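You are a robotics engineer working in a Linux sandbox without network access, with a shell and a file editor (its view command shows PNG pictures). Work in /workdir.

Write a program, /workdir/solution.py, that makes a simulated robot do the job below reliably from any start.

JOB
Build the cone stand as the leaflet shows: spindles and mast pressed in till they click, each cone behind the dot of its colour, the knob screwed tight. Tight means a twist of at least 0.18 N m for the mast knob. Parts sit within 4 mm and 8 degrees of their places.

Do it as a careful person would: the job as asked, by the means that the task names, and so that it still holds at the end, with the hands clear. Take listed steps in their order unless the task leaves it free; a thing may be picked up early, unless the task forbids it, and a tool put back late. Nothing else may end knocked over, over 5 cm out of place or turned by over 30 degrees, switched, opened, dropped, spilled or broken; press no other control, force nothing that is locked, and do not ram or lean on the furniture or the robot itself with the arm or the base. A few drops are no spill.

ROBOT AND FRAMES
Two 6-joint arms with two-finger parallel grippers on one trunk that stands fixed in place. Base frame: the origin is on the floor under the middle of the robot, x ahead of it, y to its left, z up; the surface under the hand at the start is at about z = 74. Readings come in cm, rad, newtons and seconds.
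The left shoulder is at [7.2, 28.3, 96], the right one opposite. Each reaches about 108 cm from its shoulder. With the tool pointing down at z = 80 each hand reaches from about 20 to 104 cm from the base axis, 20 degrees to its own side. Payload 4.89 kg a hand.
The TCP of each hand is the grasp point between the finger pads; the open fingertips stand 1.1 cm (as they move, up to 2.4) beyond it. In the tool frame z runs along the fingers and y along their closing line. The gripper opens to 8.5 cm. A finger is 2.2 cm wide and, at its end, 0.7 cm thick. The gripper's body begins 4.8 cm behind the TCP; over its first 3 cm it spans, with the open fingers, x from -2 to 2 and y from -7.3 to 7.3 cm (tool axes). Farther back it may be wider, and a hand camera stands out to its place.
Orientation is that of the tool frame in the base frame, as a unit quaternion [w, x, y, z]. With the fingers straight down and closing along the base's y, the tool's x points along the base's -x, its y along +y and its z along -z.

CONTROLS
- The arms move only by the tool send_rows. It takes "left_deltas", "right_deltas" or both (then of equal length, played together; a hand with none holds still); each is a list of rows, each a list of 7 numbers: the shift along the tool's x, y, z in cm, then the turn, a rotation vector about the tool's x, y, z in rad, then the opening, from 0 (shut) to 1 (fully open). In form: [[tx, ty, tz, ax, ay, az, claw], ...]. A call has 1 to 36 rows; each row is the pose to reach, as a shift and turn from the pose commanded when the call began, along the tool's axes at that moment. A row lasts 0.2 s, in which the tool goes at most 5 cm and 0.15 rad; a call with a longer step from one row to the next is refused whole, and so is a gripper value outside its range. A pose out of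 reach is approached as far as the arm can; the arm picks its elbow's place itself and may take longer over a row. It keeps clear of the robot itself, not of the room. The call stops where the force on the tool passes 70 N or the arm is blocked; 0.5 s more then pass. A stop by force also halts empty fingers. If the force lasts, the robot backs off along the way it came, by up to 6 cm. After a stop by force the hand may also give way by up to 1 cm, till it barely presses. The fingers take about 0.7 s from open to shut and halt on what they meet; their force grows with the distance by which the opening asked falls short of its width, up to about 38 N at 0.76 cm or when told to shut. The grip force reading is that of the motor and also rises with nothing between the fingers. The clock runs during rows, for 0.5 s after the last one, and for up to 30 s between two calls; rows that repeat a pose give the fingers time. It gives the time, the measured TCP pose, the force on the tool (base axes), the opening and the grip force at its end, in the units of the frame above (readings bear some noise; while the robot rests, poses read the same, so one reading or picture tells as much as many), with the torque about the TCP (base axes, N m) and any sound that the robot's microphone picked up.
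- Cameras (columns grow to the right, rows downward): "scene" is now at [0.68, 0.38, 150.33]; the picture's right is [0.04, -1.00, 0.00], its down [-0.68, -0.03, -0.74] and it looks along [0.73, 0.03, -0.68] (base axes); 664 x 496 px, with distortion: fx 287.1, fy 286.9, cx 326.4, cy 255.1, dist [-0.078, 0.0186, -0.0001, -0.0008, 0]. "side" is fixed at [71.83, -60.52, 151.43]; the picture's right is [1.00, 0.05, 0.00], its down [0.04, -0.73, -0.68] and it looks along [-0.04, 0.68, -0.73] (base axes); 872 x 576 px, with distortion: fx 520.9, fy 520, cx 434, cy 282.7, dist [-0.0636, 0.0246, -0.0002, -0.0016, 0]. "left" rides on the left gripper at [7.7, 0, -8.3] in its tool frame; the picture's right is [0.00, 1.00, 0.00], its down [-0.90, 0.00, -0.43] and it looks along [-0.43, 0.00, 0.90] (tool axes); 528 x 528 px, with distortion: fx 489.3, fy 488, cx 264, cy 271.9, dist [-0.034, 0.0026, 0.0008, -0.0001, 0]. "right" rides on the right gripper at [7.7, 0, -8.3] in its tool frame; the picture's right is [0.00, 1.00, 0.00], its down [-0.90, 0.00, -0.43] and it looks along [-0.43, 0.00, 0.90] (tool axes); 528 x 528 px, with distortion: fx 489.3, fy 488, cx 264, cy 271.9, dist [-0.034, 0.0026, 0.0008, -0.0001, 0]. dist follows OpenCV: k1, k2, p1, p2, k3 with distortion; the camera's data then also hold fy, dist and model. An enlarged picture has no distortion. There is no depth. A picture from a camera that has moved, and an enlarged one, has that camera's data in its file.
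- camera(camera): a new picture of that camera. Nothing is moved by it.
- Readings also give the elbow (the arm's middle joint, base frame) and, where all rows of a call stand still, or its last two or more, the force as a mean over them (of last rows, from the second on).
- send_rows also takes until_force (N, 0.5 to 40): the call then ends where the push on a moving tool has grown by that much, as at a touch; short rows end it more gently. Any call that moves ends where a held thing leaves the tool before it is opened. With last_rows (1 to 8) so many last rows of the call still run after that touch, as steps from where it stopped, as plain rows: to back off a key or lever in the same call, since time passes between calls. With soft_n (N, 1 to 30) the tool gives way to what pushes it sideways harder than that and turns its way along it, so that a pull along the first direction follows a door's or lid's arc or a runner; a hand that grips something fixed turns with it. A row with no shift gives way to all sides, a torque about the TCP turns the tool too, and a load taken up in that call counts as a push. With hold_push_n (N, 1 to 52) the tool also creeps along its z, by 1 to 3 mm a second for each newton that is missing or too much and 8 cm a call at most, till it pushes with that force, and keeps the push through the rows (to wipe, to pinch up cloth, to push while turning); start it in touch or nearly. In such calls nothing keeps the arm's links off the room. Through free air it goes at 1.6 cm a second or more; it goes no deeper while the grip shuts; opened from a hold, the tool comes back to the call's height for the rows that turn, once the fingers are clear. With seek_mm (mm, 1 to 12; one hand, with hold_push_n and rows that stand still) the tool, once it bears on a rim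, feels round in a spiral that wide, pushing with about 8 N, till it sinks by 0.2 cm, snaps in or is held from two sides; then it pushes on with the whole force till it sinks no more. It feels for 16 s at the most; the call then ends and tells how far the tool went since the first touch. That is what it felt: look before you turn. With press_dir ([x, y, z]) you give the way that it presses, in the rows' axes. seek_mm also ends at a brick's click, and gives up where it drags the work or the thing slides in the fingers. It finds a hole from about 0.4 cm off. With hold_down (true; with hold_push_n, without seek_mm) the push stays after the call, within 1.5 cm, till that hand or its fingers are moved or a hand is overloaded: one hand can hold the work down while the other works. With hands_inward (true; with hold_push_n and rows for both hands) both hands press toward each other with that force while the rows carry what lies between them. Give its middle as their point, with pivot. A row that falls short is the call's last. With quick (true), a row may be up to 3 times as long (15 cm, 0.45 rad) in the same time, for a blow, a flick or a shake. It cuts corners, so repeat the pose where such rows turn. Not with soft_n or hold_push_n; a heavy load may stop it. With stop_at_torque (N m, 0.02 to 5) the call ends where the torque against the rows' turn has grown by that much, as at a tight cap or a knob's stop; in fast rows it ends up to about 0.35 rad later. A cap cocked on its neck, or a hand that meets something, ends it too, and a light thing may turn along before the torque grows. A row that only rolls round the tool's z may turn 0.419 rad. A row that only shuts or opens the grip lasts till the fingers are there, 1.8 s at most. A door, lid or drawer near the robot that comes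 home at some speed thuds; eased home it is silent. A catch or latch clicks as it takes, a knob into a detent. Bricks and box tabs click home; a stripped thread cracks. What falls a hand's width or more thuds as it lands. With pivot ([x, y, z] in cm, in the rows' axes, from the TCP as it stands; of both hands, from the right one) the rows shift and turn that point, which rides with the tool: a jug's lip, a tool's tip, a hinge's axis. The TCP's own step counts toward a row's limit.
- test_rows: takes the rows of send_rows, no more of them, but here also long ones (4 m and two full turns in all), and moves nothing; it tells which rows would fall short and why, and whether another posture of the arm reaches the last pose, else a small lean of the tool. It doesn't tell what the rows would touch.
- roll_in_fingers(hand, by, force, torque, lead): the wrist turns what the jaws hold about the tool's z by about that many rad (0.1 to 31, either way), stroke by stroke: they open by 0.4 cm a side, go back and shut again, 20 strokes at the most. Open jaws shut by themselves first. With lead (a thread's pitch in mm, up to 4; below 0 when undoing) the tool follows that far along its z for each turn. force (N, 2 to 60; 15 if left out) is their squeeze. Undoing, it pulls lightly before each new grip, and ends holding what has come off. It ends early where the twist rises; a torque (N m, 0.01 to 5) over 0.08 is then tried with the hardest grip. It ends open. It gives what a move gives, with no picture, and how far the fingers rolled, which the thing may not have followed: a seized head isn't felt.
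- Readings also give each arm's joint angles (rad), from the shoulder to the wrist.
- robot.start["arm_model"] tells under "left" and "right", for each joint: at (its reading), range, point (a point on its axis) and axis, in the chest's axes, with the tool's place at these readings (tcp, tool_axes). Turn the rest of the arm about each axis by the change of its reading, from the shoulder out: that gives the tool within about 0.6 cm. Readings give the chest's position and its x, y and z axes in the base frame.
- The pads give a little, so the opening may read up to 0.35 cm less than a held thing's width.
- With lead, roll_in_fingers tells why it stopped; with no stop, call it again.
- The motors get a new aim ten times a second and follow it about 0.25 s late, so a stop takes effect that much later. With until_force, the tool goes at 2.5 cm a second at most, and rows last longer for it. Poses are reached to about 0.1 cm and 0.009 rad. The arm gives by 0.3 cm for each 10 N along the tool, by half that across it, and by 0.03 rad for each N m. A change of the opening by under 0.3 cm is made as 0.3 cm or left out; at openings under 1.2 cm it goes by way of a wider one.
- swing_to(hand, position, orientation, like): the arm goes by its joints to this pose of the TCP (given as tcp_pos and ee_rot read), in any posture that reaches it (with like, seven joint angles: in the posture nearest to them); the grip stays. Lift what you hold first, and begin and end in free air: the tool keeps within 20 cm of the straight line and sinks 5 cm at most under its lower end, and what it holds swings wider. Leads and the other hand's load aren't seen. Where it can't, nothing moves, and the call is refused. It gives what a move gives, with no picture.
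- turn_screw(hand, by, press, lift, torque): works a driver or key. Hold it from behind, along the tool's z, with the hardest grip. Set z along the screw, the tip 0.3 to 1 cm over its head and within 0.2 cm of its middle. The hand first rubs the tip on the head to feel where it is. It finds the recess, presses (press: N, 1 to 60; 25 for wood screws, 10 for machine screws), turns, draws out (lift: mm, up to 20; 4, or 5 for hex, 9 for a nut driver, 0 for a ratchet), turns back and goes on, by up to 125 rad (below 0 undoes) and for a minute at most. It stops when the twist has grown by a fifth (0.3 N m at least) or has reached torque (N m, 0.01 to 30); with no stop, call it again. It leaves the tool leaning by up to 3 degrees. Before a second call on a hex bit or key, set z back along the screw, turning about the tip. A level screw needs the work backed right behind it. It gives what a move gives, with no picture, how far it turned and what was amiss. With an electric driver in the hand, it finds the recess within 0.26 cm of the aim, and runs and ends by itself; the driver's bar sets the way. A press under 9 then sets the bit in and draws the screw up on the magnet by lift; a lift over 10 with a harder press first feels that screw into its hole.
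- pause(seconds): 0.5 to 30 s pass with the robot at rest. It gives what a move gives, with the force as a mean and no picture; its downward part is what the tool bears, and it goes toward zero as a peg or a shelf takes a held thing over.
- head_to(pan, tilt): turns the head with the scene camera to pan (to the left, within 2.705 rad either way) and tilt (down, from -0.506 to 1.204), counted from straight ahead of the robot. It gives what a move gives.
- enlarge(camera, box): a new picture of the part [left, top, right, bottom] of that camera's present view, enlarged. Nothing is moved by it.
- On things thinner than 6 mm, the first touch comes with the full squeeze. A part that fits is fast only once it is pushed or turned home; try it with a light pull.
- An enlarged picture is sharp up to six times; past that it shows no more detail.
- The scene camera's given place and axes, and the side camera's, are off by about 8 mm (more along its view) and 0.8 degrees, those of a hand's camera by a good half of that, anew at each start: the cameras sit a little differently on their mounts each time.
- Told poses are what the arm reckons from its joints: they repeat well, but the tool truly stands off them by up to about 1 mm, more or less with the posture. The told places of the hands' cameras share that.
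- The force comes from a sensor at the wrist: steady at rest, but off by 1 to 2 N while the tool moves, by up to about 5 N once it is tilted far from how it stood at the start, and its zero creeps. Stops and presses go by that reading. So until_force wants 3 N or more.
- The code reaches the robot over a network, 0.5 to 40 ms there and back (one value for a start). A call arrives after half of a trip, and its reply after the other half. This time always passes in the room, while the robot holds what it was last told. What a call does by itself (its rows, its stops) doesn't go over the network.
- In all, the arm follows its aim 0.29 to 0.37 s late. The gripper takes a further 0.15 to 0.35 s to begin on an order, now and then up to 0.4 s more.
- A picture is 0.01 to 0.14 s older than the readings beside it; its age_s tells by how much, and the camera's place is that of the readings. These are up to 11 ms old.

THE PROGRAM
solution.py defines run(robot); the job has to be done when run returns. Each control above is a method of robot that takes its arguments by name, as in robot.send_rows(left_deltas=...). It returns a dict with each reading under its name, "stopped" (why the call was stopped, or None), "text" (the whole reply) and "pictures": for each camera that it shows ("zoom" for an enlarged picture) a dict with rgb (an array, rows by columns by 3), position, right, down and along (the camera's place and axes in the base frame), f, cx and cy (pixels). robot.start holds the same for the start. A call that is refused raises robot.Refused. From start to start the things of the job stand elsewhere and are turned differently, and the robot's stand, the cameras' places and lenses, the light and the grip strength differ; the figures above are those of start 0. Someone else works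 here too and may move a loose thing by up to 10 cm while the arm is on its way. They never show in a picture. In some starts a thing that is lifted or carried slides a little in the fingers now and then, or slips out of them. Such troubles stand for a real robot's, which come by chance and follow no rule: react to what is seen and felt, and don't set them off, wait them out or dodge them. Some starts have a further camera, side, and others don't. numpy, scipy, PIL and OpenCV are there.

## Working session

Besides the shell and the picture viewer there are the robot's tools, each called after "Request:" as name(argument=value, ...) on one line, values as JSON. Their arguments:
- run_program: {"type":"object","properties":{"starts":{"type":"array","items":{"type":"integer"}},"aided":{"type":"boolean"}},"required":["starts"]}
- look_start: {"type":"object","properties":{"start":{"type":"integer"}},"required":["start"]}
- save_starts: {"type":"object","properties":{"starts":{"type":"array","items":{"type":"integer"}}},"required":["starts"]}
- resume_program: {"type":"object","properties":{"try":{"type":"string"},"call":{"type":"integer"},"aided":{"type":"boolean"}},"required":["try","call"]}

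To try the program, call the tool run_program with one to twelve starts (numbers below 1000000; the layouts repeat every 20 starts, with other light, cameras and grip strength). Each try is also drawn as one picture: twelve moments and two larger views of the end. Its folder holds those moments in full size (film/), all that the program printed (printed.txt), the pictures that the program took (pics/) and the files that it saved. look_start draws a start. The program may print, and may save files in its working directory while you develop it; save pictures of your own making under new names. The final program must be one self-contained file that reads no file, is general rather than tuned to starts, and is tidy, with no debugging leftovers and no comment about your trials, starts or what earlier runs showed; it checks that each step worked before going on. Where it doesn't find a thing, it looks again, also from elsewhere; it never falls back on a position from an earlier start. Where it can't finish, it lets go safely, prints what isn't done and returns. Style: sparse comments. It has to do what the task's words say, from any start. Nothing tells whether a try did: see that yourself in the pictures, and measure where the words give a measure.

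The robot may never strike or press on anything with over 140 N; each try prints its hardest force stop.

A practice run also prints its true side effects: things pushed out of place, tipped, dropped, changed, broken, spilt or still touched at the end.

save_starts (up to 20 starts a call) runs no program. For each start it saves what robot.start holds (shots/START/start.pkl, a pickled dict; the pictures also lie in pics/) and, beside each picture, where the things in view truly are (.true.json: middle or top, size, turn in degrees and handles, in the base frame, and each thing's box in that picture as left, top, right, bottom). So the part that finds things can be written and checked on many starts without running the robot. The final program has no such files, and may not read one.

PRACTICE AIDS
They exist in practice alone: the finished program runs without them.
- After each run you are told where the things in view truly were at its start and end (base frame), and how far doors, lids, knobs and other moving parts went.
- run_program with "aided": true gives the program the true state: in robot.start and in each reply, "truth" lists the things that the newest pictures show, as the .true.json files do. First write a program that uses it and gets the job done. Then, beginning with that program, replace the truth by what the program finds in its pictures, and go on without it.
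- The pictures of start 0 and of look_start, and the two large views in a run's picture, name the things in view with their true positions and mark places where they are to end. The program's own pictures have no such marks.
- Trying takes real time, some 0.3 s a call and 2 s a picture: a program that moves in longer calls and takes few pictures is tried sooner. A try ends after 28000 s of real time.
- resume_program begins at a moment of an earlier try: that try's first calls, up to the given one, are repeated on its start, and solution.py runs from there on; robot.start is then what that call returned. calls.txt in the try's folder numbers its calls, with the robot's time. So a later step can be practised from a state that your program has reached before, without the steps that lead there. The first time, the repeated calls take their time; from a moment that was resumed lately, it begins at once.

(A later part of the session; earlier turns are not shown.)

```bash
cd /workdir && cat src/g_builder.py
```

```text
# The job

SURVEY = (48, -30), (68, -30), (68, 30), (48, 30), (48, 0), (66, 0)
WIDE_SURVEY = (58, 48), (76, 16), (58, 14), (36, 20), (36, -20), (58, -14), (76, -16), (58, -52)
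HUNT = list(itertools.product((56, 82), (-50, -25, 0, 25, 50), [0]))
CALIBRATION = (0, 0, -0.35), (-1.2, 0, -0.1), (0, 0.35, 0), (1.2, 0, -0.1), (0, -0.35, 0)
TIGHT, KNOB_PUSH, THREAD_PITCH, THREAD_TURNS = 0.24, 5.5, 0.1, 6


class Builder:
    def __init__(self, robot):
        self.hands, self.scene = [Hand(robot, side) for side in ('left', 'right')], Scene()
        self.high = self.hands[0].home.p[2]

    # Looking round

    def park(self, but=None):
        for hand in self.hands:
            if hand is not but and norm(hand.pose.p - hand.home.p) > 1:
                hand.rise(self.high - 7)
                hand.go(hand.home)

    def overview(self, hand, x, y, yaw=0):
        self.park(but=hand)
        hand.rise(self.high - 7)
        hand.opening = hand.opening if hand.load else FULL_OPENING
        hand.go(Pose([x, y, self.high + 6 * bool(hand.load)], spin(yaw) @ DOWN))
        return hand.look()

    def look_from_two_sides(self, point, hand=None, steeply=False):
        hand = hand or max(self.hands, key=lambda h: h.spare_reach(Pose(point, DOWN)) + 10 * (h.pose.p[0] > 45))
        back, aside, yaw = (-1, 0, 1.1) if steeply else (8, 9, 0.6)
        return [self.overview(hand, point[0] - back, point[1] + aside * side, -yaw * side) for side in (1, -1)]

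    def calibrate(self, hand):
        """Finds how the camera sits on the hand from several views of the base, and gives those views."""
        self.park(but=hand)
        start, views = self.scene.base, []
        middle = start.place(BASE_MARKS.mean(0))
        heading = spin(hand.joints(Pose(middle, DOWN))[3])
        for yaw, aside, ahead in CALIBRATION:
            axes = heading @ turn([aside, ahead, 0]) @ spin(yaw) @ DOWN @ MOUNT.R
            pose = Pose(middle, axes) @ Pose(-35 * UP) @ MOUNT.inverse()
            hand.go(pose.at_height(max(pose.p[2], start.p[2] + 24.5)))
            views.append(hand.look())

        def unpack(x):
            return MOUNT @ Pose(x[:3], turn(x[3:6])), Pose(start.p + x[6:9], spin(x[9]) @ start.R)

        def errors(x):
            mount, base = unpack(x)
            misses = [view.project(base.place(BASE_MARKS), view.tool @ mount) - pixels for view, pixels in marks]
            return np.r_[np.ravel(misses), x[:3] / 3, x[3:6] / 0.03]

        base = start
        for shifts in square_grid(1, 1), [0], [0]:
            marks = []
            for view in views:
                best = max((fit(BASE, base.shifted(shift), [view], [1, 1, 1, 0.01, 0.01, 0.02],
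                                widths=WIDE, seen=0.6) for shift in shifts), key=lambda s: s.match)
                if best.match > 0.48:
                    marks.append((view, view.project(best.pose.place(BASE_MARKS))))
            if len(marks) < 4:
                return []
            result = least_squares(errors, np.zeros(10), loss='soft_l1', f_scale=0.5)
            hand.mount, base = unpack(result.x)
        self.scene.set_base(base)
        return views if np.std(result.fun) < 0.5 else []

    def survey(self):
        """Maps the table, calibrates both cameras, finds the parts, and gives its views."""
        for hand in self.hands:
            hand.rise(self.high)
        views = [self.overview(self.hands[y < 0], x, y) for x, y in SURVEY]
        fresh, close_views, waiting = views[::-1], [], list(self.hands)
        for spot in WIDE_SURVEY:
            if self.scene.find_base(fresh, TABLE_MIDDLE, 60):
                while waiting and (new := self.calibrate(waiting[0])):
                    close_views, waiting = close_views + new, waiting[1:]
            if not waiting:
                self.scene.take_stock(views, close_views)
                return views, close_views
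            fresh = [self.overview(self.hands[y < 0], x, y) for x, y in (SURVEY[-1], spot)]
            views += fresh
        raise GiveUp('the base was not found')

    def hunt(self, part):
        """Looks for a part, first where it was last seen, then over the whole table; the second time from higher up."""
        scene, again, near = self.scene, part.hunts > 0, TABLE_MIDDLE if part.last_seen is None else part.last_seen
        part.hunts += 1
        for spot in [near, *sorted(np.array(HUNT, float), key=lambda spot: norm(spot - near))]:
            views = self.look_from_two_sides(spot, steeply=again)
            scene.table.add(views)
            if spot is near:
                scene.review(views)
            if scene.look_for(part.kind, views, spot, thoroughly=again or spot is near):
                return

    def uncover(self, part):
        """Clears away a part that has been knocked out of place and may hide this one. Tells whether there was any."""
        for other in self.scene.loose():
            spot = other.middle
            if other.disturbed and self.move_aside(other, self.ways_to_take(other)):
                part.lose(spot)
                return True
        return False

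    def refind_base(self, hand=None):
        for steeply in False, True:
            views = self.look_from_two_sides(self.scene.base.p, hand, steeply)
            for view in views:
                if self.scene.find_base([view], self.scene.base.p, 16, view.hand.carried(view.tool)):
                    return
        raise GiveUp('the base was not found')

    # Moving parts

    def travel(self, hand, goal):
        """Goes to goal over the top of all that is in the way."""
        self.park(but=hand)
        relief, jaws, start = self.scene.relief(), fingers(hand.opening, hand.opening), hand.pose

        def body(tool):
            return np.vstack([hand.body(tool, jaws), *(pose.place(shape.skin) for shape, pose in hand.carried(tool))])

        z = self.scene.table.z + 11.5 + max(pose.p[2] - body(pose)[:, 2].min() for pose in (start, goal))
        while True:
            up, over = (hand.within_reach(pose.at_height(max(z, pose.p[2]))) for pose in (start, goal))
            if z > self.high + 8 or all(relief.clearance(body(pose), 1.5) > 1.2 for pose in [up, *hand.path(up, over)]):
                break
            z += 1.5
        hand.rise(up.p[2])
        hand.go(over)
        if over.p[2] > goal.p[2] + 1:
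            hand.go(goal)

    def ways_to_take(self, part):
        relief = self.scene.relief_round(part)
        return (part.upright and ways_to_take(self.hands, part, part.kind.grips(upright=True), relief)
                or ways_to_take(self.hands, part, part.kind.grips(upright=False), relief))

    def approach(self, part, hand, grip, turned):
        """Brings the hand over its grip, measuring the part on the way. Gives the height that the hand has to sink to."""
        scene, kind = self.scene, part.kind
        part.pose = part.pose @ turned

        def above(height):
            tool = part.pose @ grip.pose
            tips = tool.place(fingers(grip.width, grip.opening).skin)[:, 2].min()
            return hand.within_reach(tool.raised(height - tips))

        hand.opening = grip.opening
        part.tried_grips.append(part.pose @ grip.pose)
        self.travel(hand, above(max(part.span[1] + 5, scene.table.z + 11.5)))
        views = [hand.look()]
        scene.examine(part, views)
        hand.settle(hand.within_reach((part.pose @ grip.pose).at_height(hand.pose.p[2])), within=0.3)
        hand.lower(above(part.span[1] + 0.8).p[2], force=7, gently=0)
        scene.examine(part, [*views, hand.look()])

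        tool = part.pose @ grip.pose
        cost, lift = rate(hand, kind, part.pose, grip, tool, scene.relief_round(part), 0.15)
        if cost == np.inf:
            raise Trouble(f'there is no room to grip the {kind.name}')
        hand.settle(tool.at_height(hand.pose.p[2]))
        return tool.p[2] + lift

    def take(self, part, hand, grip, turned):
        kind = part.kind
        if hand.lower(self.approach(part, hand, grip, turned)) > 0.3:
            raise Trouble(f'the fingers met something beside the {kind.name}')
        if kind.squeeze:
            hand.squeeze(kind.squeeze)
        else:
            hand.set_opening(0.)
        if not grip.fits(hand.width):
            if hand.width < 0.3:
                self.scene.doubt(part)
            raise Trouble(f'the {kind.name} is not between the fingers')

        # The flat fingers centre the part and square it to their faces.
        seen = hand.pose.inverse() @ part.pose
        R = pitch(rotvec(seen.R @ grip.pose.R)[1]) @ grip.pose.R.T
        hand.load, hand.grip, hand.hold = part, grip, Pose(seen.place(grip.point) * [1, 0, 1] - R @ grip.point, R)
        part.lose(part.middle)

    def check_hold(self, hand, view):
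        """Makes sure that the part is still held, and follows it where it has slid in the fingers."""
        kind, held = hand.load.kind, view.tool @ hand.hold
        best = follow_slide(kind.held, held, view.tool.place((fingertip(hand.width) - hand.grip.depth) * UP), view)
        if hand.width < 0.3 or (kind is PAD and tint(kind.shape, best.pose, view) < 0.5):
            hand.load.lose(held.p)
            hand.load = None
            raise Trouble(f'the {kind.name} is no longer held')
        if best.match > 0.25:
            hand.hold = view.tool.inverse() @ best.pose

    def carry(self, hand, goals, hover, screwing=False):
        """Brings the held part above the best of the goals and gives that goal's number."""
        kind, relief = hand.load.kind, self.scene.relief(self.scene.seated_on(goals[0]))
        cost, best = best_release(hand, kind, hand.grip, hand.hold, goals, relief, screwing)
        if cost == np.inf:
            raise Trouble(f'the {kind.name} cannot be put in as it is held')
        self.travel(hand, (goals[best] @ hand.hold.inverse()).raised(hover))
        return best

    def let_go(self, hand):
        part = hand.load
        part.pose, hand.load = hand.pose @ hand.hold, None
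        hand.set_opening(hand.grip.opening)
        hand.rise(max(hand.pose.p[2] + 3, part.span[1] + 5.5))

    def set_down(self, hand, goals):
        goal = goals[self.carry(hand, goals, 4)]
        self.check_hold(hand, hand.look())
        tool = goal @ hand.hold.inverse()
        hand.go(tool.raised(3))
        hand.lower(tool.p[2] - 0.3, force=4, gently=1.2)
        self.let_go(hand)

    def move_aside(self, part, ways):
        """Puts the part on the bare mat, standing if that can be done. Tells whether there was a way."""
        relief = self.scene.relief([part])
        for goals in self.scene.resting_places(part.kind) if ways else ():
            if way := best_way(ways, part.kind, goals, relief):
                self.take(part, *way)
                self.set_down(way[0], goals)
                return True
        return False

    def drag(self, part):
        """Draws a lying part to where it can be gripped, under the shut fingers. Tells whether there was a way."""
        kind, start, relief, options = part.kind, part.pose, self.scene.relief([part]), []
        ways = [] if part.upright else ways_to_take(self.hands, part, kind.drags(), relief)
        if not ways:
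            return False
        (_, hand, grip, turned), skin = ways[0], start.place(part.shape.skin)
        for shift in np.vstack([circle(distance, 0, 12) for distance in (2.5, 4, 6)]):
            gaps = [relief.clearance(skin + step, 0) for step in np.linspace(0, shift, 9)]
            part.pose = start.shifted(shift) @ turned
            cost = rate(hand, kind, part.pose, grip, part.pose @ grip.pose, relief)[0]
            if min(gaps) > min(gaps[0], 0) - 0.3 and cost < np.inf:
                options += [(way[0] + norm(shift), shift) for way in self.ways_to_take(part)[:1]]
        part.pose = start
        if not options:
            return False
        shift, z = min(options, key=first)[1], self.approach(part, hand, grip, turned)
        if 0.1 < hand.lower(z - 0.7, force=4, gently=1.5) < 1.3:
            hand.follow([hand.pose.shifted(step) for step in np.linspace(0, shift, 16)], hold_push_n=5)
        hand.rise(hand.pose.p[2] + 6)
        part.lose(part.middle + shift)
        return True

    def make_room(self, part):
        """Frees a part that the fingers cannot get at, or has it looked for anew; then its neighbours are moved."""
        scene = self.scene
        for other in sorted(scene.loose(), key=lambda other: norm((other.middle - part.middle) * FLAT)):
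            near = other is not part and norm((other.middle - part.middle) * FLAT) < 9 + part.shape.radius
            if near and scene.doubts(part.middle) and self.move_aside(other, self.ways_to_take(other)):
                return
        if not self.drag(part):
            scene.doubt(part)

    def recover(self):
        """Gets both hands empty and clear after a step has gone wrong."""
        for hand in self.hands:
            if norm(hand.pose.p - hand.home.p) < 1 and not hand.load:
                continue
            with contextlib.suppress(Trouble):
                if hand.load:
                    hand.send(np.zeros((3, 6)))
                    self.check_hold(hand, hand.look())
                    kind, relief = hand.load.kind, self.scene.relief()
                    for goals in self.scene.resting_places(kind):
                        if best_release(hand, kind, hand.grip, hand.hold, goals, relief)[0] < np.inf:
                            self.set_down(hand, goals)
                            break
            with contextlib.suppress(Trouble):
                if hand.load:
                    part, hand.load = hand.load, None
                    part.lose((hand.pose @ hand.hold).p)
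                    if hand.width > 0.3:
                        hand.lower(self.scene.table.z + 3, force=4)
                hand.set_opening(max(hand.opening, min(hand.width + 1.5, FULL_OPENING)))
                hand.rise(min(hand.pose.p[2] + 10, self.high))

    # Putting together

    def insert(self, hand, goal, attempt):
        """Lowers the held part onto its seat, feeling for the way in where it catches. Tells whether it went in."""
        kind, tool = hand.load.kind, goal @ hand.hold.inverse()
        z = tool.p[2]
        lift = rate(hand, kind, goal, hand.grip, tool, self.scene.relief(self.scene.seated_on(goal)), 0.4)[1]
        hand.sounds.clear()
        hand.settle(tool.raised(kind.entry + 0.8), hand.hold.p)
        if kind is KNOB:
            return self.start_thread(hand, z, attempt)
        if hand.lower(z + kind.entry - 0.6, gently=2) < 0.3:
            hand.lower(z + lift - 0.2)
        for reach in (5, 9) if kind is not PAD else ():
            if hand.pose.p[2] - z > (0.7 if kind.clicks else 0.4) and hand.width > 0.3 and not hand.clicked:
                hand.press(8, rows=2, seek_mm=reach)
                hand.lower(z - 0.2)
        entered = hand.pose.p[2] - z < kind.entry - (0.5 if kind.clicks else 1.2) and hand.width > 0.3
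        if not (kind.clicks and entered):
            return entered or hand.clicked
        for force in (15, 21) if kind is MAST or attempt else (16,):
            if not hand.clicked:
                hand.press(force)
        return hand.clicked or kind is MAST or attempt > 1 or hand.is_fast()

    def push_home(self, part):
        """Presses on a part's top, round the spindle or mast that it is on. Gives the hand that did it."""
        kind = part.kind
        ways = ways_to_take(self.hands, part, kind.pushes(), self.scene.relief_round(part))
        if not ways:
            raise Trouble(f'the {kind.name} cannot be pushed home')
        _, hand, push, turned = ways[0]
        tool = part.pose @ turned @ push.pose
        hand.opening = push.opening
        self.travel(hand, hand.within_reach(tool.raised(kind.entry + 1.5)))
        hand.settle(tool.raised(kind.entry + 1.5))
        hand.lower(tool.p[2] - 0.1, force=8, gently=1.5)
        if kind.clicks or kind is KNOB:
            hand.press(32)
        hand.rise(hand.pose.p[2] + kind.entry + 2)
        hand.set_opening(kind.width + 2.5)
        return hand

    def sits(self, hand, part, seat):
        part.pose, view = self.scene.base @ seat, hand.look()
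        goal = self.scene.track_base(view) @ seat
        sighting = fit(part.shape, goal, [view], slack(part.kind, goal, 0.1, 0.25), self.scene.bodies(but=[part]))
        off = sighting.pose.place(part.shape.middle) - goal.place(part.shape.middle)
        return sighting.match > 0.3 and norm(off * FLAT) < 0.35 and abs(off[2]) < 0.35

    def finish(self, part, seat, hand=None):
        """Sees that the part sits in its place. It is pushed home unless the given hand finds it there."""
        part.pose = self.scene.base @ seat
        if not (hand and self.sits(hand, part, seat)) and not self.sits(self.push_home(part), part, seat):
            part.lose(part.middle)
            raise Trouble(f'the {part.kind.name} does not sit in its place')
        part.seat = seat
        self.scene.set_base(self.scene.base)

    def start_thread(self, hand, z, attempt):
        """Sets the knob on the stud and gives it a first turn. Tells whether the thread has taken it."""
        hand.lower(z + 0.3, force=4, gently=2)
        if attempt:
            hand.press(KNOB_PUSH, rows=2, seek_mm=3)
        hand.press(KNOB_PUSH - 1, rows=3)
        axis = hand.hold.place(hand.grip.point) * FLAT
        angles = np.arange(0.14, max(hand.roll(hand.pose) + ROLL_LIMIT, 0.2), 0.14)[:36]
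        hand.send([np.r_[axis - spin(a) @ axis, 0, 0, a] for a in angles], hold_push_n=KNOB_PUSH - 1)
        return hand.width > 0.3 and (attempt > 2 or hand.is_fast())

    def regrip(self, hand, point):
        """Lets go of the knob, winds the wrist back and grips again at point. Gives how far the knob drew the hand."""
        hand.set_opening(KNOB.width + 1.2)
        hand.send([(0, 0, -0.3, 0, 0, 0)])
        hand.roll_by(hand.roll(hand.pose) - ROLL_LIMIT)
        hand.settle(Pose(point, turn(swing(hand.pose.axis, -UP)) @ hand.pose.R))
        hand.set_opening(0.)
        if not hand.grip.fits(hand.width):
            raise Trouble('the knob is not on the mast')
        closing = hand.pose.R[:, 1]
        return (hand.pose.p - point) @ closing * closing

    def tighten(self, hand):
        """Turns in small steps till the knob is tight, the wrist ends or the fingers slide. Gives turn and twist."""
        zero = hand.read('torque')[2]
        hand.press(KNOB_PUSH, rows=3, hold_down=True)
        zero, height = (zero + hand.read('torque')[2]) / 2, hand.pose.p[2]
        turned, twist, twists = 0, 0, [0] * 4
        while twist < TIGHT and hand.roll(hand.pose) > 0.3 - ROLL_LIMIT and hand.pose.p[2] > height - 0.3:
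            angle = np.clip(1.2 * (TIGHT - twists[-1]), 0.04, 0.3)
            hand.send([(0, 0, 0, 0, 0, angle)] * 3, hold_push_n=KNOB_PUSH, hold_down=True)
            twists.append(hand.read('torque')[2] - zero)
            turned, twist = turned + angle, max(np.mean(twists[-2:]), np.mean(twists[-4:]) + 0.025)
        return turned, twist

    def screw(self, hand, goal, to_go):
        """Runs the knob down stroke by stroke, by an angle of about to_go, and tightens it.

        The hand presses throughout, since the twist alone would spring the mast from its catch."""
        part, hand.load, twist = hand.load, None, 0
        centre = ((hand.pose @ hand.hold).p + goal.p) / 2 * FLAT + (goal @ hand.grip.pose).raised(0.15).p * UP
        part.lose(goal.p)
        while twist < TIGHT:
            if to_go < -45:
                raise Trouble('the knob does not tighten')
            centre += self.regrip(hand, centre + max(to_go, 0) / (2 * np.pi) * THREAD_PITCH * UP)
            turned = min(hand.roll(hand.pose) + ROLL_LIMIT, to_go - 4)
            if turned > 1.5:
                hand.roll_by(turned, hold_push_n=KNOB_PUSH)
            else:
                turned, twist = self.tighten(hand)
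            to_go -= max(turned, 2 * (twist < TIGHT))
        hand.set_opening(hand.grip.opening)
        hand.rise(hand.pose.p[2] + 6)

    def bring_in(self, hand, seats):
        """Carries the held part to the handiest of these like seats and inserts it. Gives that seat and its pose."""
        scene, kind, refound = self.scene, hand.load.kind, False
        for attempt in range(5):
            seat = seats[self.carry(hand, [scene.base @ seat for seat in seats], kind.entry + 2, kind is KNOB)]
            view = hand.look()
            self.check_hold(hand, view)
            try:
                goal = scene.track_base(view, hand.carried(view.tool)) @ seat
            except BaseMoved:  # Or out of sight of a leaning hand, if it has just been found.
                goal, refound = scene.base @ seat, not refound
                if refound:
                    self.refind_base(hand)
                    continue
            if self.insert(hand, goal, attempt):
                return seat, goal
        raise Trouble(f'the {kind.name} does not go in')

    def put_in(self, part, seat, ways):
        """Takes the part and fits it. Tells whether there was a way to."""
        scene, kind, screwing = self.scene, part.kind, part.kind is KNOB
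        seats = [seat @ turned for turned in kind.alike]
        off = (scene.base @ seat).local(part.pose.p)
        in_place = part.upright and norm(off * FLAT) < 0.5 and not kind.clicks
        if in_place and not screwing:
            self.finish(part, seat)
            return True
        goals = [scene.base @ turned for turned in seats]
        way = best_way(ways, kind, goals, scene.relief([part, *scene.seated_on(goals[0])]), screwing)
        if way is None:
            return False
        hand, goal = way[0], scene.base @ seat
        self.take(part, *way)
        if not in_place:
            seat, goal = self.bring_in(hand, seats)
        if screwing:
            self.screw(hand, goal, 0 if in_place else 2 * np.pi * THREAD_TURNS - 5)
            sound = 'pop' not in hand.sounds[-1:]
        else:
            sound = hand.clicked or not kind.clicks
            self.let_go(hand)
        self.finish(part, seat, hand if sound and angle_between(hand.pose.axis, -UP) < 0.55 else None)
        return True

    def advance(self, places):
        """Does one thing toward filling these places: finds a part, fits one, or makes one easier to take."""
        scene = self.scene
        for part in scene.parts:
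            if part.pose is None and part.hunts == 0:
                return self.hunt(part)
        blocked = []
        for kind, seat in places:
            for part in sorted(scene.loose(kind), key=lambda part: norm(part.middle - scene.base.place(seat.p))):
                if part not in blocked:
                    ways = self.ways_to_take(part)
                    direct = [way for way in ways if way[2].on_axis and (part.upright or kind.clicks)]
                    if self.put_in(part, seat, direct) or self.move_aside(part, ways):
                        return
                    blocked.append(part)
        if blocked:
            return self.make_room(blocked[0])
        part = min((part for kind, _ in places for part in scene.missing(kind)), key=lambda part: part.hunts)
        if not self.uncover(part) and part.hunts > 1:
            raise GiveUp(f'the {part.kind.name} was not found')
        self.hunt(part)

    def fill(self, places):
        for _ in range(16 + 4 * len(places)):
            places = [(kind, seat) for kind, seat in places
                      if all(part.kind is not kind for part in self.scene.seated_on(self.scene.base @ seat))]
            if not places:
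                return
            try:
                self.advance(places)
            except GiveUp:
                raise
            except Trouble as trouble:
                self.recover()
                if isinstance(trouble, BaseMoved):
                    self.refind_base()
        raise GiveUp(f'the {places[0][0].name} would not go into its place')

    def dot_colours(self, views):
        dots = self.scene.base.place(BASE_MARKS[3:6])
        votes = {colour: sum(sample(view.mask(colour), view.project(dots)) for view in views) for colour in CONE_COLOURS}
        return max(itertools.permutations(CONE_COLOURS), key=lambda order: sum(votes[c][k] for k, c in enumerate(order)))

    def build(self):
        views, close_views = self.survey()
        cones = [CONES[colour] for colour in self.dot_colours(close_views)]
        for part in self.scene.parts:
            if part.pose is None:
                self.hunt(part)
        self.scene.note_supports()
        self.scene.first_views = views + close_views
        for kinds, z in ([SPINDLE] * 3, 0.4), ([PAD] * 3, PLATE), ([HOLDER] * 3, PLATE + 0.6), (cones, PLATE + 0.6):
            self.fill([(kind, Pose((*hole, z))) for kind, hole in zip(kinds, HOLES)])
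        for kind, z in (MAST, 0), (GUIDE, SHOULDER), (KNOB, SHOULDER + GUIDE.length):
            self.fill([(kind, Pose((*SOCKET, PLATE + z), spin(-np.pi / 2)))])


def run(robot):
    builder = Builder(robot)
    try:
        builder.build()
    except Trouble as trouble:
        left = ', '.join(part.kind.name for part in builder.scene.parts if part.seat is None)
        print(f'Not finished: {trouble}. Not in place: {left}.')
        builder.recover()
    with contextlib.suppress(Trouble):
        builder.park()
```

```bash
cd /workdir && cat src/a_geometry.py src/b_shapes.py
```

```text
"""Builds the cone stand as its leaflet shows. Lengths are in cm, angles in rad."""
import contextlib
import functools
import itertools
import re

import cv2
import numpy as np
from scipy import ndimage
from scipy.optimize import least_squares
from scipy.spatial.transform import Rotation

UP = np.array([0., 0., 1.])
FLAT = np.array([1., 1., 0.])
DOWN = np.diag([-1., 1., -1.])
TABLE_MIDDLE = np.array([70., 0, 74])


class Trouble(Exception):
    """A step went wrong and may be tried again."""


class BaseMoved(Trouble):
    pass


class GiveUp(Trouble):
    pass


def turn(vector):
    return Rotation.from_rotvec(vector).as_matrix()


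def rotvec(matrix):
    return Rotation.from_matrix(matrix).as_rotvec()


def spin(angle):
    return turn([0, 0, angle])


def pitch(angle):
    return turn([0, angle, 0])


def norm(vectors):
    return np.linalg.norm(vectors, axis=-1)


def unit(vectors):
    return vectors / (norm(vectors)[..., None] + 1e-12)


def wrap(angle):
    return (angle + np.pi) % (2 * np.pi) - np.pi


def swing(start, end):
    """The shortest rotation vector between two directions."""
    axis = np.cross(start, end)
    return unit(axis) * np.arctan2(norm(axis), start @ end)


def angle_between(first, second):
    return np.arccos(np.clip(first @ second, -1, 1))


def first(items):
    return items[0]


class Pose:
    def __init__(self, p=(0, 0, 0), R=np.eye(3)):
        self.p, self.R = np.array(p, float), R

    def __matmul__(self, other):
        return Pose(self.place(other.p), self.R @ other.R)

    @property
    def axis(self):
        return self.R[:, 2]

    def inverse(self):
        return Pose(-self.p @ self.R, self.R.T)

    def place(self, points):
        return np.asarray(points) @ self.R.T + self.p

    def local(self, points):
        return (points - self.p) @ self.R

    def shifted(self, shift):
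        return Pose(self.p + shift, self.R)

    def turned(self, twist, pivot):
        return Pose(pivot, turn(twist)) @ self.shifted(-pivot)

    def raised(self, height):
        return self.shifted(height * UP)

    def at_height(self, z):
        return self.raised(z - self.p[2])


def turns(count):
    return [Pose(R=spin(2 * np.pi * k / count)) for k in range(count)]


# Shapes. Each part's origin is the middle of its foot, with z along its axis.

def circle(radius, z, count):
    angle = (np.arange(count) + 0.5) * 2 * np.pi / count
    return np.c_[radius * np.cos(angle), radius * np.sin(angle), np.full(count, z)]


def line(start, end, spacing):
    count = int(np.clip(norm(end - start) / spacing, 3, 20))
    share = (np.arange(count) + 0.5) / count
    return start + share[:, None] * (end - start), np.tile(unit(end - start), (count, 1))


class Drum:
    """An upright frustum; with no height, a circle drawn on a face."""

    def __init__(self, low, high, radius, top_radius=None, at=(0, 0), rims=(0, 1)):
        self.z, self.r, self.at = (low, high), (radius, top_radius or radius), np.r_[at, 0.]
        self.solid = high > low
        self.rims = rims if self.solid else (0,)

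    def gap(self, points):
        z = points[..., 2]
        out = np.hypot(points[..., 0] - self.at[0], points[..., 1] - self.at[1])
        return np.maximum(out - np.interp(z, self.z, self.r), np.maximum(self.z[0] - z, z - self.z[1]))

    def edges(self, eye):
        for k in self.rims:
            rim = circle(self.r[k], self.z[k], int(16 + 10 * self.r[k]))
            yield rim + self.at, unit(np.cross(UP, rim))
        x, y, z = eye - self.at
        if self.z[1] - self.z[0] > 0.5:
            slope = np.diff(self.r)[0] / np.diff(self.z)[0]
            cosine = (self.r[0] + slope * (z - self.z[0])) / max(np.hypot(x, y), 1e-6)
            for side in (-1, 1) if abs(cosine) < 1 else ():
                out = spin(np.arctan2(y, x) + side * np.arccos(cosine))[:, 0]
                yield line(*(self.at + r * out + h * UP for h, r in zip(self.z, self.r)), 0.3)

    def skin(self, spacing):
        rings = [(r, self.z[1]) for r in np.arange(0, self.r[1], spacing)]
        rings += np.linspace(*zip(self.r, self.z), int(np.diff(self.z)[0] / spacing) + 2).tolist()
        return np.vstack([circle(r, z, int(7 * r / spacing) + 1) for r, z in rings]) + self.at

    def probes(self, margin):
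        heights = np.interp([0.2, 0.5, 0.8], [0, 1], self.z)
        radii = np.interp(heights, self.z, self.r)
        radii = radii + margin if margin else radii * 0.6
        return np.vstack([circle(r, z, 6) for r, z in zip(radii, heights)]) + self.at


class Block:
    """An upright box; with no height, a rectangle drawn on a face."""

    def __init__(self, low, high, length, width=None, at=(0, 0)):
        self.half = np.array([length, width or length, high - low]) / 2
        self.middle, self.solid = np.r_[at, (low + high) / 2], high > low

    def gap(self, points):
        out = np.abs(points - self.middle) - self.half
        return np.maximum(np.maximum(out[..., 0], out[..., 1]), out[..., 2])

    def edges(self, eye):
        corners = np.unique(list(itertools.product(*zip(-self.half, self.half))), axis=0)
        for start, end in itertools.combinations(corners, 2):
            if np.count_nonzero(start - end) == 1 and norm(start - end) > 0.5:
                yield line(self.middle + start, self.middle + end, 0.35)

    def skin(self, spacing):
        axes = [np.linspace(-h, h, int(2 * h / spacing) + 2) for h in self.half]
        points = np.stack(np.meshgrid(*axes), -1).reshape(-1, 3) + self.middle
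        return points[self.gap(points) > -1e-6]

    def probes(self, margin):
        shares = np.array([s for s in itertools.product((-1, -0.4, 0.4, 1), (-1, 1), (-0.4, 0.6))])
        shares[:, 1] *= 1 if margin else np.sign(shares[:, 0] ** 2 - 0.5) * 0.3 + 0.7
        shares = shares if self.half[0] >= self.half[1] else shares[:, [1, 0, 2]]
        return self.middle + shares * (self.half + FLAT * (margin or -0.3 * np.sqrt(self.half.min())))


class Shape:
    """A union of drums and blocks; the first is the body that has the colour."""

    def __init__(self, *pieces, colour=None, spacing=0.3):
        self.pieces, self.colour = pieces, colour
        self.core, self.halo = pieces[0].probes(0), pieces[0].probes(0.9)
        self.solids = [piece for piece in pieces if piece.solid]
        self.skin = np.vstack([piece.skin(spacing) for piece in self.solids])
        self.bounds = self.skin.min(0), self.skin.max(0)
        self.middle = np.mean(self.bounds, 0)
        self.radius = norm(self.skin - self.middle).max() + 0.1

    def colour_at(self, pose):
        """Polished metal mirrors what is round it while it stands, and the ceiling when it lies."""
        return 'white' if self.colour == 'metal' and pose.axis[2] < 0.9 else self.colour

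    def edges(self, eye):
        return [np.vstack(column) for column in zip(*(e for piece in self.pieces for e in piece.edges(eye)))]

    def contains(self, points, margin):
        inside = np.ones(points.shape[:-1], bool)
        for k in range(3):
            inside &= np.abs(points[..., k] - self.middle[k]) < self.bounds[1][k] - self.middle[k] + margin
        inside[inside] = np.min([piece.gap(points[inside]) for piece in self.solids], 0) < margin
        return inside


class Group:
    """Shapes fixed to one another."""

    def __init__(self, members):
        self.members = members
        skin = np.vstack([pose.place(shape.skin) for shape, pose in members])
        self.middle = (skin.min(0) + skin.max(0)) / 2
        self.radius = norm(skin - self.middle).max()

    def edges(self, eye):
        found = [(pose, *shape.edges(pose.local(eye))) for shape, pose in self.members]
        return np.vstack([pose.place(p) for pose, p, _ in found]), np.vstack([t @ pose.R.T for pose, _, t in found])

    def contains(self, points, margin):
        return np.any([shape.contains(pose.local(points), margin) for shape, pose in self.members], 0)


class Squeezed:
    """A soft shape, scaled along its axes."""

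    def __init__(self, shape, scale):
        self.shape, self.scale, self.middle, self.radius = shape, np.array(scale), shape.middle, shape.radius

    def edges(self, eye):
        return [vectors * self.scale for vectors in self.shape.edges(eye / self.scale)]

    def contains(self, points, margin):
        return self.shape.contains(points / self.scale, margin)


FULL_OPENING = 8.5
PALM = Shape(Block(-8, -5.3, 4, 14.6), Drum(-16, -8, 4.2), Block(-11.8, -7.7, 17, 4, at=(2.4, 0)), spacing=0.9)
TOP_TILTS = np.arange(-3, 4) * 0.15
ALL_TILTS = np.arange(-19, 21) * np.pi / 20


def fingertip(width):
    """How far the fingertips stand beyond the TCP."""
    return 1.1 + 0.91 * (np.sqrt(5.715 ** 2 - (width / 2 - 0.45) ** 2) - 4.27)


@functools.lru_cache(maxsize=64)
def fingers(width, opening):
    """The room that the fingers take on their way between two openings."""
    tip, sweep, pieces = fingertip(width), (opening - width) / 2, []
    for side in -1, 1:
        for low, high, breadth, thickness in ((tip - 0.6, tip, 2.2, 0.7), (tip - 4, tip - 0.6, 2.2, 1.45),
                                              (-4.8, tip - 3.9, 3.6, 3.1)):
            pieces.append(Block(low, high, breadth, thickness + sweep, at=(0, side * (width + sweep + thickness) / 2)))
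    return Shape(*pieces, spacing=0.5)


class Grip:
    """The tool's pose in a part's frame that puts a point of the part at some depth between the fingers."""

    def __init__(self, point, R, width, depth, room):
        self.point, self.width, self.depth, self.on_axis = point, width, depth, not point[:2].any()
        self.opening = min(width + room, FULL_OPENING)
        self.pose = Pose(point - R[:, 2] * (fingertip(width) - depth), R)

    def fits(self, width):
        return abs(width - self.width) < 0.35 + 0.08 * min(self.width, 4)


class Kind:
    """A kind of part. Heights count from its foot.

    bands: the heights at which it can be gripped, the usual one first, each with its width there
    depth, play: how far behind the fingertips that height lies, and how much higher it may be held
    entry: how far above its seat it meets what it goes onto or into
    sides: in how many turns about its axis it is alike
    rests: the tilts of its axis at which it can lie when it has fallen
    handles: points off its axis by which it can be shifted, each with its width there along x
    held: its shape as it shows in the hand
    pusher: the opening with which the fingertips bear on its top"""

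    def __init__(self, name, shape, bands, depth, play, entry, sides=24, rests=(), handles=(), held=None, pusher=0.,
                 squeeze=0., clicks=False):
        self.name, self.shape, self.held, self.length = name, shape, held or shape, shape.bounds[1][2]
        self.bands, self.width, self.depth, self.play, self.entry = bands, bands[0][1], depth, play, entry
        self.sides, self.alike, self.rests, self.handles = sides, turns(sides), rests, handles
        self.pusher, self.squeeze, self.clicks = pusher, squeeze, clicks

    def resting(self, tilt):
        """Its pose on the origin at this tilt."""
        skin = self.shape.skin @ pitch(tilt).T
        return Pose(-(pitch(tilt) @ self.shape.middle) * FLAT - skin[:, 2].min() * UP, pitch(tilt))

    def stances(self, z, tilt):
        """The poses that look different in which it rests at height z with this tilt."""
        headings = turns(int(14 * self.shape.radius) + 8)
        if abs(np.sin(tilt)) < 0.01:
            headings = {1: headings, 4: turns(12)[:3]}.get(self.sides, turns(1))
        return [heading.raised(z) @ self.resting(tilt) for heading in headings]

    def approaches(self, tilts):
        return [turned.R @ DOWN @ pitch(tilt) for turned in turns(2 if self.sides == 1 else 1) for tilt in tilts]

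    def grips(self, upright):
        """Grips from above, or for a fallen part from any side and, if it is round and short, by its two ends."""
        bands, tilts = (self.bands[:1], TOP_TILTS) if upright else (self.bands, ALL_TILTS)
        grips = [Grip(height * UP, R, width, self.depth, room)
                 for (height, width), R, room in itertools.product(bands, self.approaches(tilts), (1.7, 0.9))]
        grips += [Grip(np.array(point), spin(np.pi / 2) @ R, width, 0.4, 1.7)
                  for (point, width), R in itertools.product(self.handles, self.approaches(tilts)) if not upright]
        if not upright and self.sides > 4 and self.rests and self.length < FULL_OPENING - 0.2:
            grips += [Grip(self.shape.middle + [0, aside, 0], pitch(np.pi / 2) @ spin(twist), self.length, 0.5, 1)
                      for aside in (-0.9, -0.5, 0, 0.5, 0.9) for twist in (np.pi / 2, -np.pi / 2)]
        return [grip for grip in grips if not PALM.contains(grip.pose.local(self.shape.skin), 0.3).any()]

    def pushes(self):
        return [Grip(self.length * UP, R, self.pusher, 0, 0) for R in self.approaches(TOP_TILTS)]

    def drags(self):
        """The shut fingers on its side."""
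        return [Grip(np.array([width / 2, 0, height]), pitch(-np.pi / 2) @ twist.R, 0, 0, 0)
                for (height, width), twist in itertools.product(self.bands, turns(4))]


PLATE, SOCKET_TOP, SHOULDER, CONE_TOP = 1.6, 5.6, 15.0, 10.7
HOLES = [(u, -1.4) for u in (-7.5, 0, 7.5)]
DOTS = [(u, -5.2) for u in (-7.5, 0, 7.5)]
SOCKET = (0, 3.9)
CONE_COLOURS = 'red', 'yellow', 'blue'

BASE = Shape(Block(0, PLATE, 23, 12), Block(PLATE, SOCKET_TOP, 3, at=SOCKET),
             Block(SOCKET_TOP, SOCKET_TOP, 1.45, at=SOCKET),
             *(Drum(PLATE, PLATE, 0.43, at=hole) for hole in HOLES),
             *(Drum(PLATE, PLATE, 0.55, at=dot) for dot in DOTS), colour='white')
BASE_MARKS = np.array([(*mark, PLATE) for mark in HOLES + DOTS] + [(*SOCKET, SOCKET_TOP)])

ROD = Drum(1.2, 7.75, 0.6, rims=(0,)), Drum(7.75, 8.2, 0.6, 0.42, rims=(1,))
SPINDLE = Kind('spindle', Shape(*ROD, Drum(0, 1.2, 0.4, rims=()), colour='white'),
               bands=[(6.7, 1.2), (4.6, 1.2), (2, 1.2)], depth=1, play=0.2, entry=1.2, rests=[np.pi / 2], clicks=True,
               held=Shape(*ROD, Drum(0.25, 1.2, 0.4, rims=(0,)), Drum(0, 0.25, 0.28, 0.4, rims=(0,))))
FELT = Shape(Drum(0, 0.6, 2.8, 2.77), Drum(0.6, 0.6, 0.66), colour='black')
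PAD = Kind('felt pad', FELT, bands=[(0.3, 5.4)], depth=0.8, play=0.7, entry=7, pusher=2.2, squeeze=5.05,
           held=Squeezed(FELT, [0.988, 0.92, 1]))
HOLDER = Kind('cone holder', Shape(Drum(0, 2.8, 1.55, 1.28, rims=(0,)), Drum(2.8, 3.1, 1.28, 1.15, rims=(1,)),
                                   Drum(3.1, 3.1, 0.655), Drum(0, 0, 0.655), colour='grey'),
              bands=[(1.5, 2.95)], depth=0.8, play=0.6, entry=6.4, rests=[1.667, np.pi], pusher=1.6)
CONES = {colour: Kind(f'{colour} cone',
                      Shape(Drum(0.35, 7.55, 2.6, 2.2, rims=(0,)), Drum(7.55, 7.85, 2.2, 2.05, rims=(1,)),
                            Drum(0, 0.35, 2.68, rims=(0,)), Drum(7.85, 8.5, 1.25, rims=(1,)), Drum(8.5, 8.5, 0.82),
                            colour=colour),
                      bands=[(6.6, 4.75), (4.3, 4.95), (2, 5.15)], depth=1, play=0.6, entry=6.4, rests=[1.635, np.pi])
         for colour in CONE_COLOURS}
MAST = Kind('mast', Shape(Block(0, SHOULDER, 1.38), Block(SHOULDER, 17.05, 0.98), Drum(17.05, 17.9, 0.28, rims=()),
                          Drum(17.9, 18.1, 0.28, 0.21, rims=(1,)), colour='metal'),
            bands=[(13.7, 1.4), (11, 1.4), (8.5, 1.4), (6, 1.4)], depth=1, play=0.2, entry=4, sides=4,
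            rests=[np.pi / 2], clicks=True)
GUIDE = Kind('thread guide', Shape(Block(0, 1.1, 1.6, 18, at=(5.25, 0)), Block(0, 1.1, 3.3, 1.58, at=(2.8, 0)),
                                   Block(0, 2.2, 2.36), Block(2.2, 2.2, 1.06), Block(0, 0, 1.06), colour='teal'),
             bands=[(1.3, 2.4)], depth=0.9, play=0.6, entry=3.1, sides=1, rests=[np.pi / 2, 2.92], pusher=1.3,
             handles=[((5.25, y, 0.55), 1.6) for y in (-7, -3.5, 3.5, 7)])
KNOB = Kind('knob', Shape(Drum(0.45, 1.6, 1.39, 1.37), Drum(0, 0.45, 0.83, rims=(0,)), Drum(1.6, 1.6, 0.335),
                          Drum(0, 0, 0.335), colour='black'),
            bands=[(1.05, 2.7)], depth=0.5, play=0.4, entry=0.9, rests=[np.pi / 2, np.pi])
KIT = {**dict.fromkeys(CONES.values(), 1), MAST: 1, PAD: 3, SPINDLE: 3, HOLDER: 3, GUIDE: 1, KNOB: 1}
STANDS = {PAD: Shape(Drum(-0.8, 0, 1.6)), MAST: Shape(Block(0, 2.7, 3))}
MAST_IN_STAND = Shape(*MAST.shape.pieces, *STANDS[MAST].pieces, colour='metal')


class Part:
    def __init__(self, kind):
        self.kind, self.shape = kind, kind.shape
        self.pose, self.seat = None, None
        self.last_seen, self.hunts, self.disturbed, self.tried_grips = None, 0, False, []

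    def lose(self, near):
        self.pose, self.last_seen, self.hunts, self.disturbed = None, near, 0, False

    @property
    def middle(self):
        return self.pose.place(self.shape.middle)

    @property
    def upright(self):
        return self.pose.axis[2] > 0.9

    @property
    def span(self):
        heights = self.pose.place(self.shape.skin)[:, 2]
        return heights.min(), heights.max()
```

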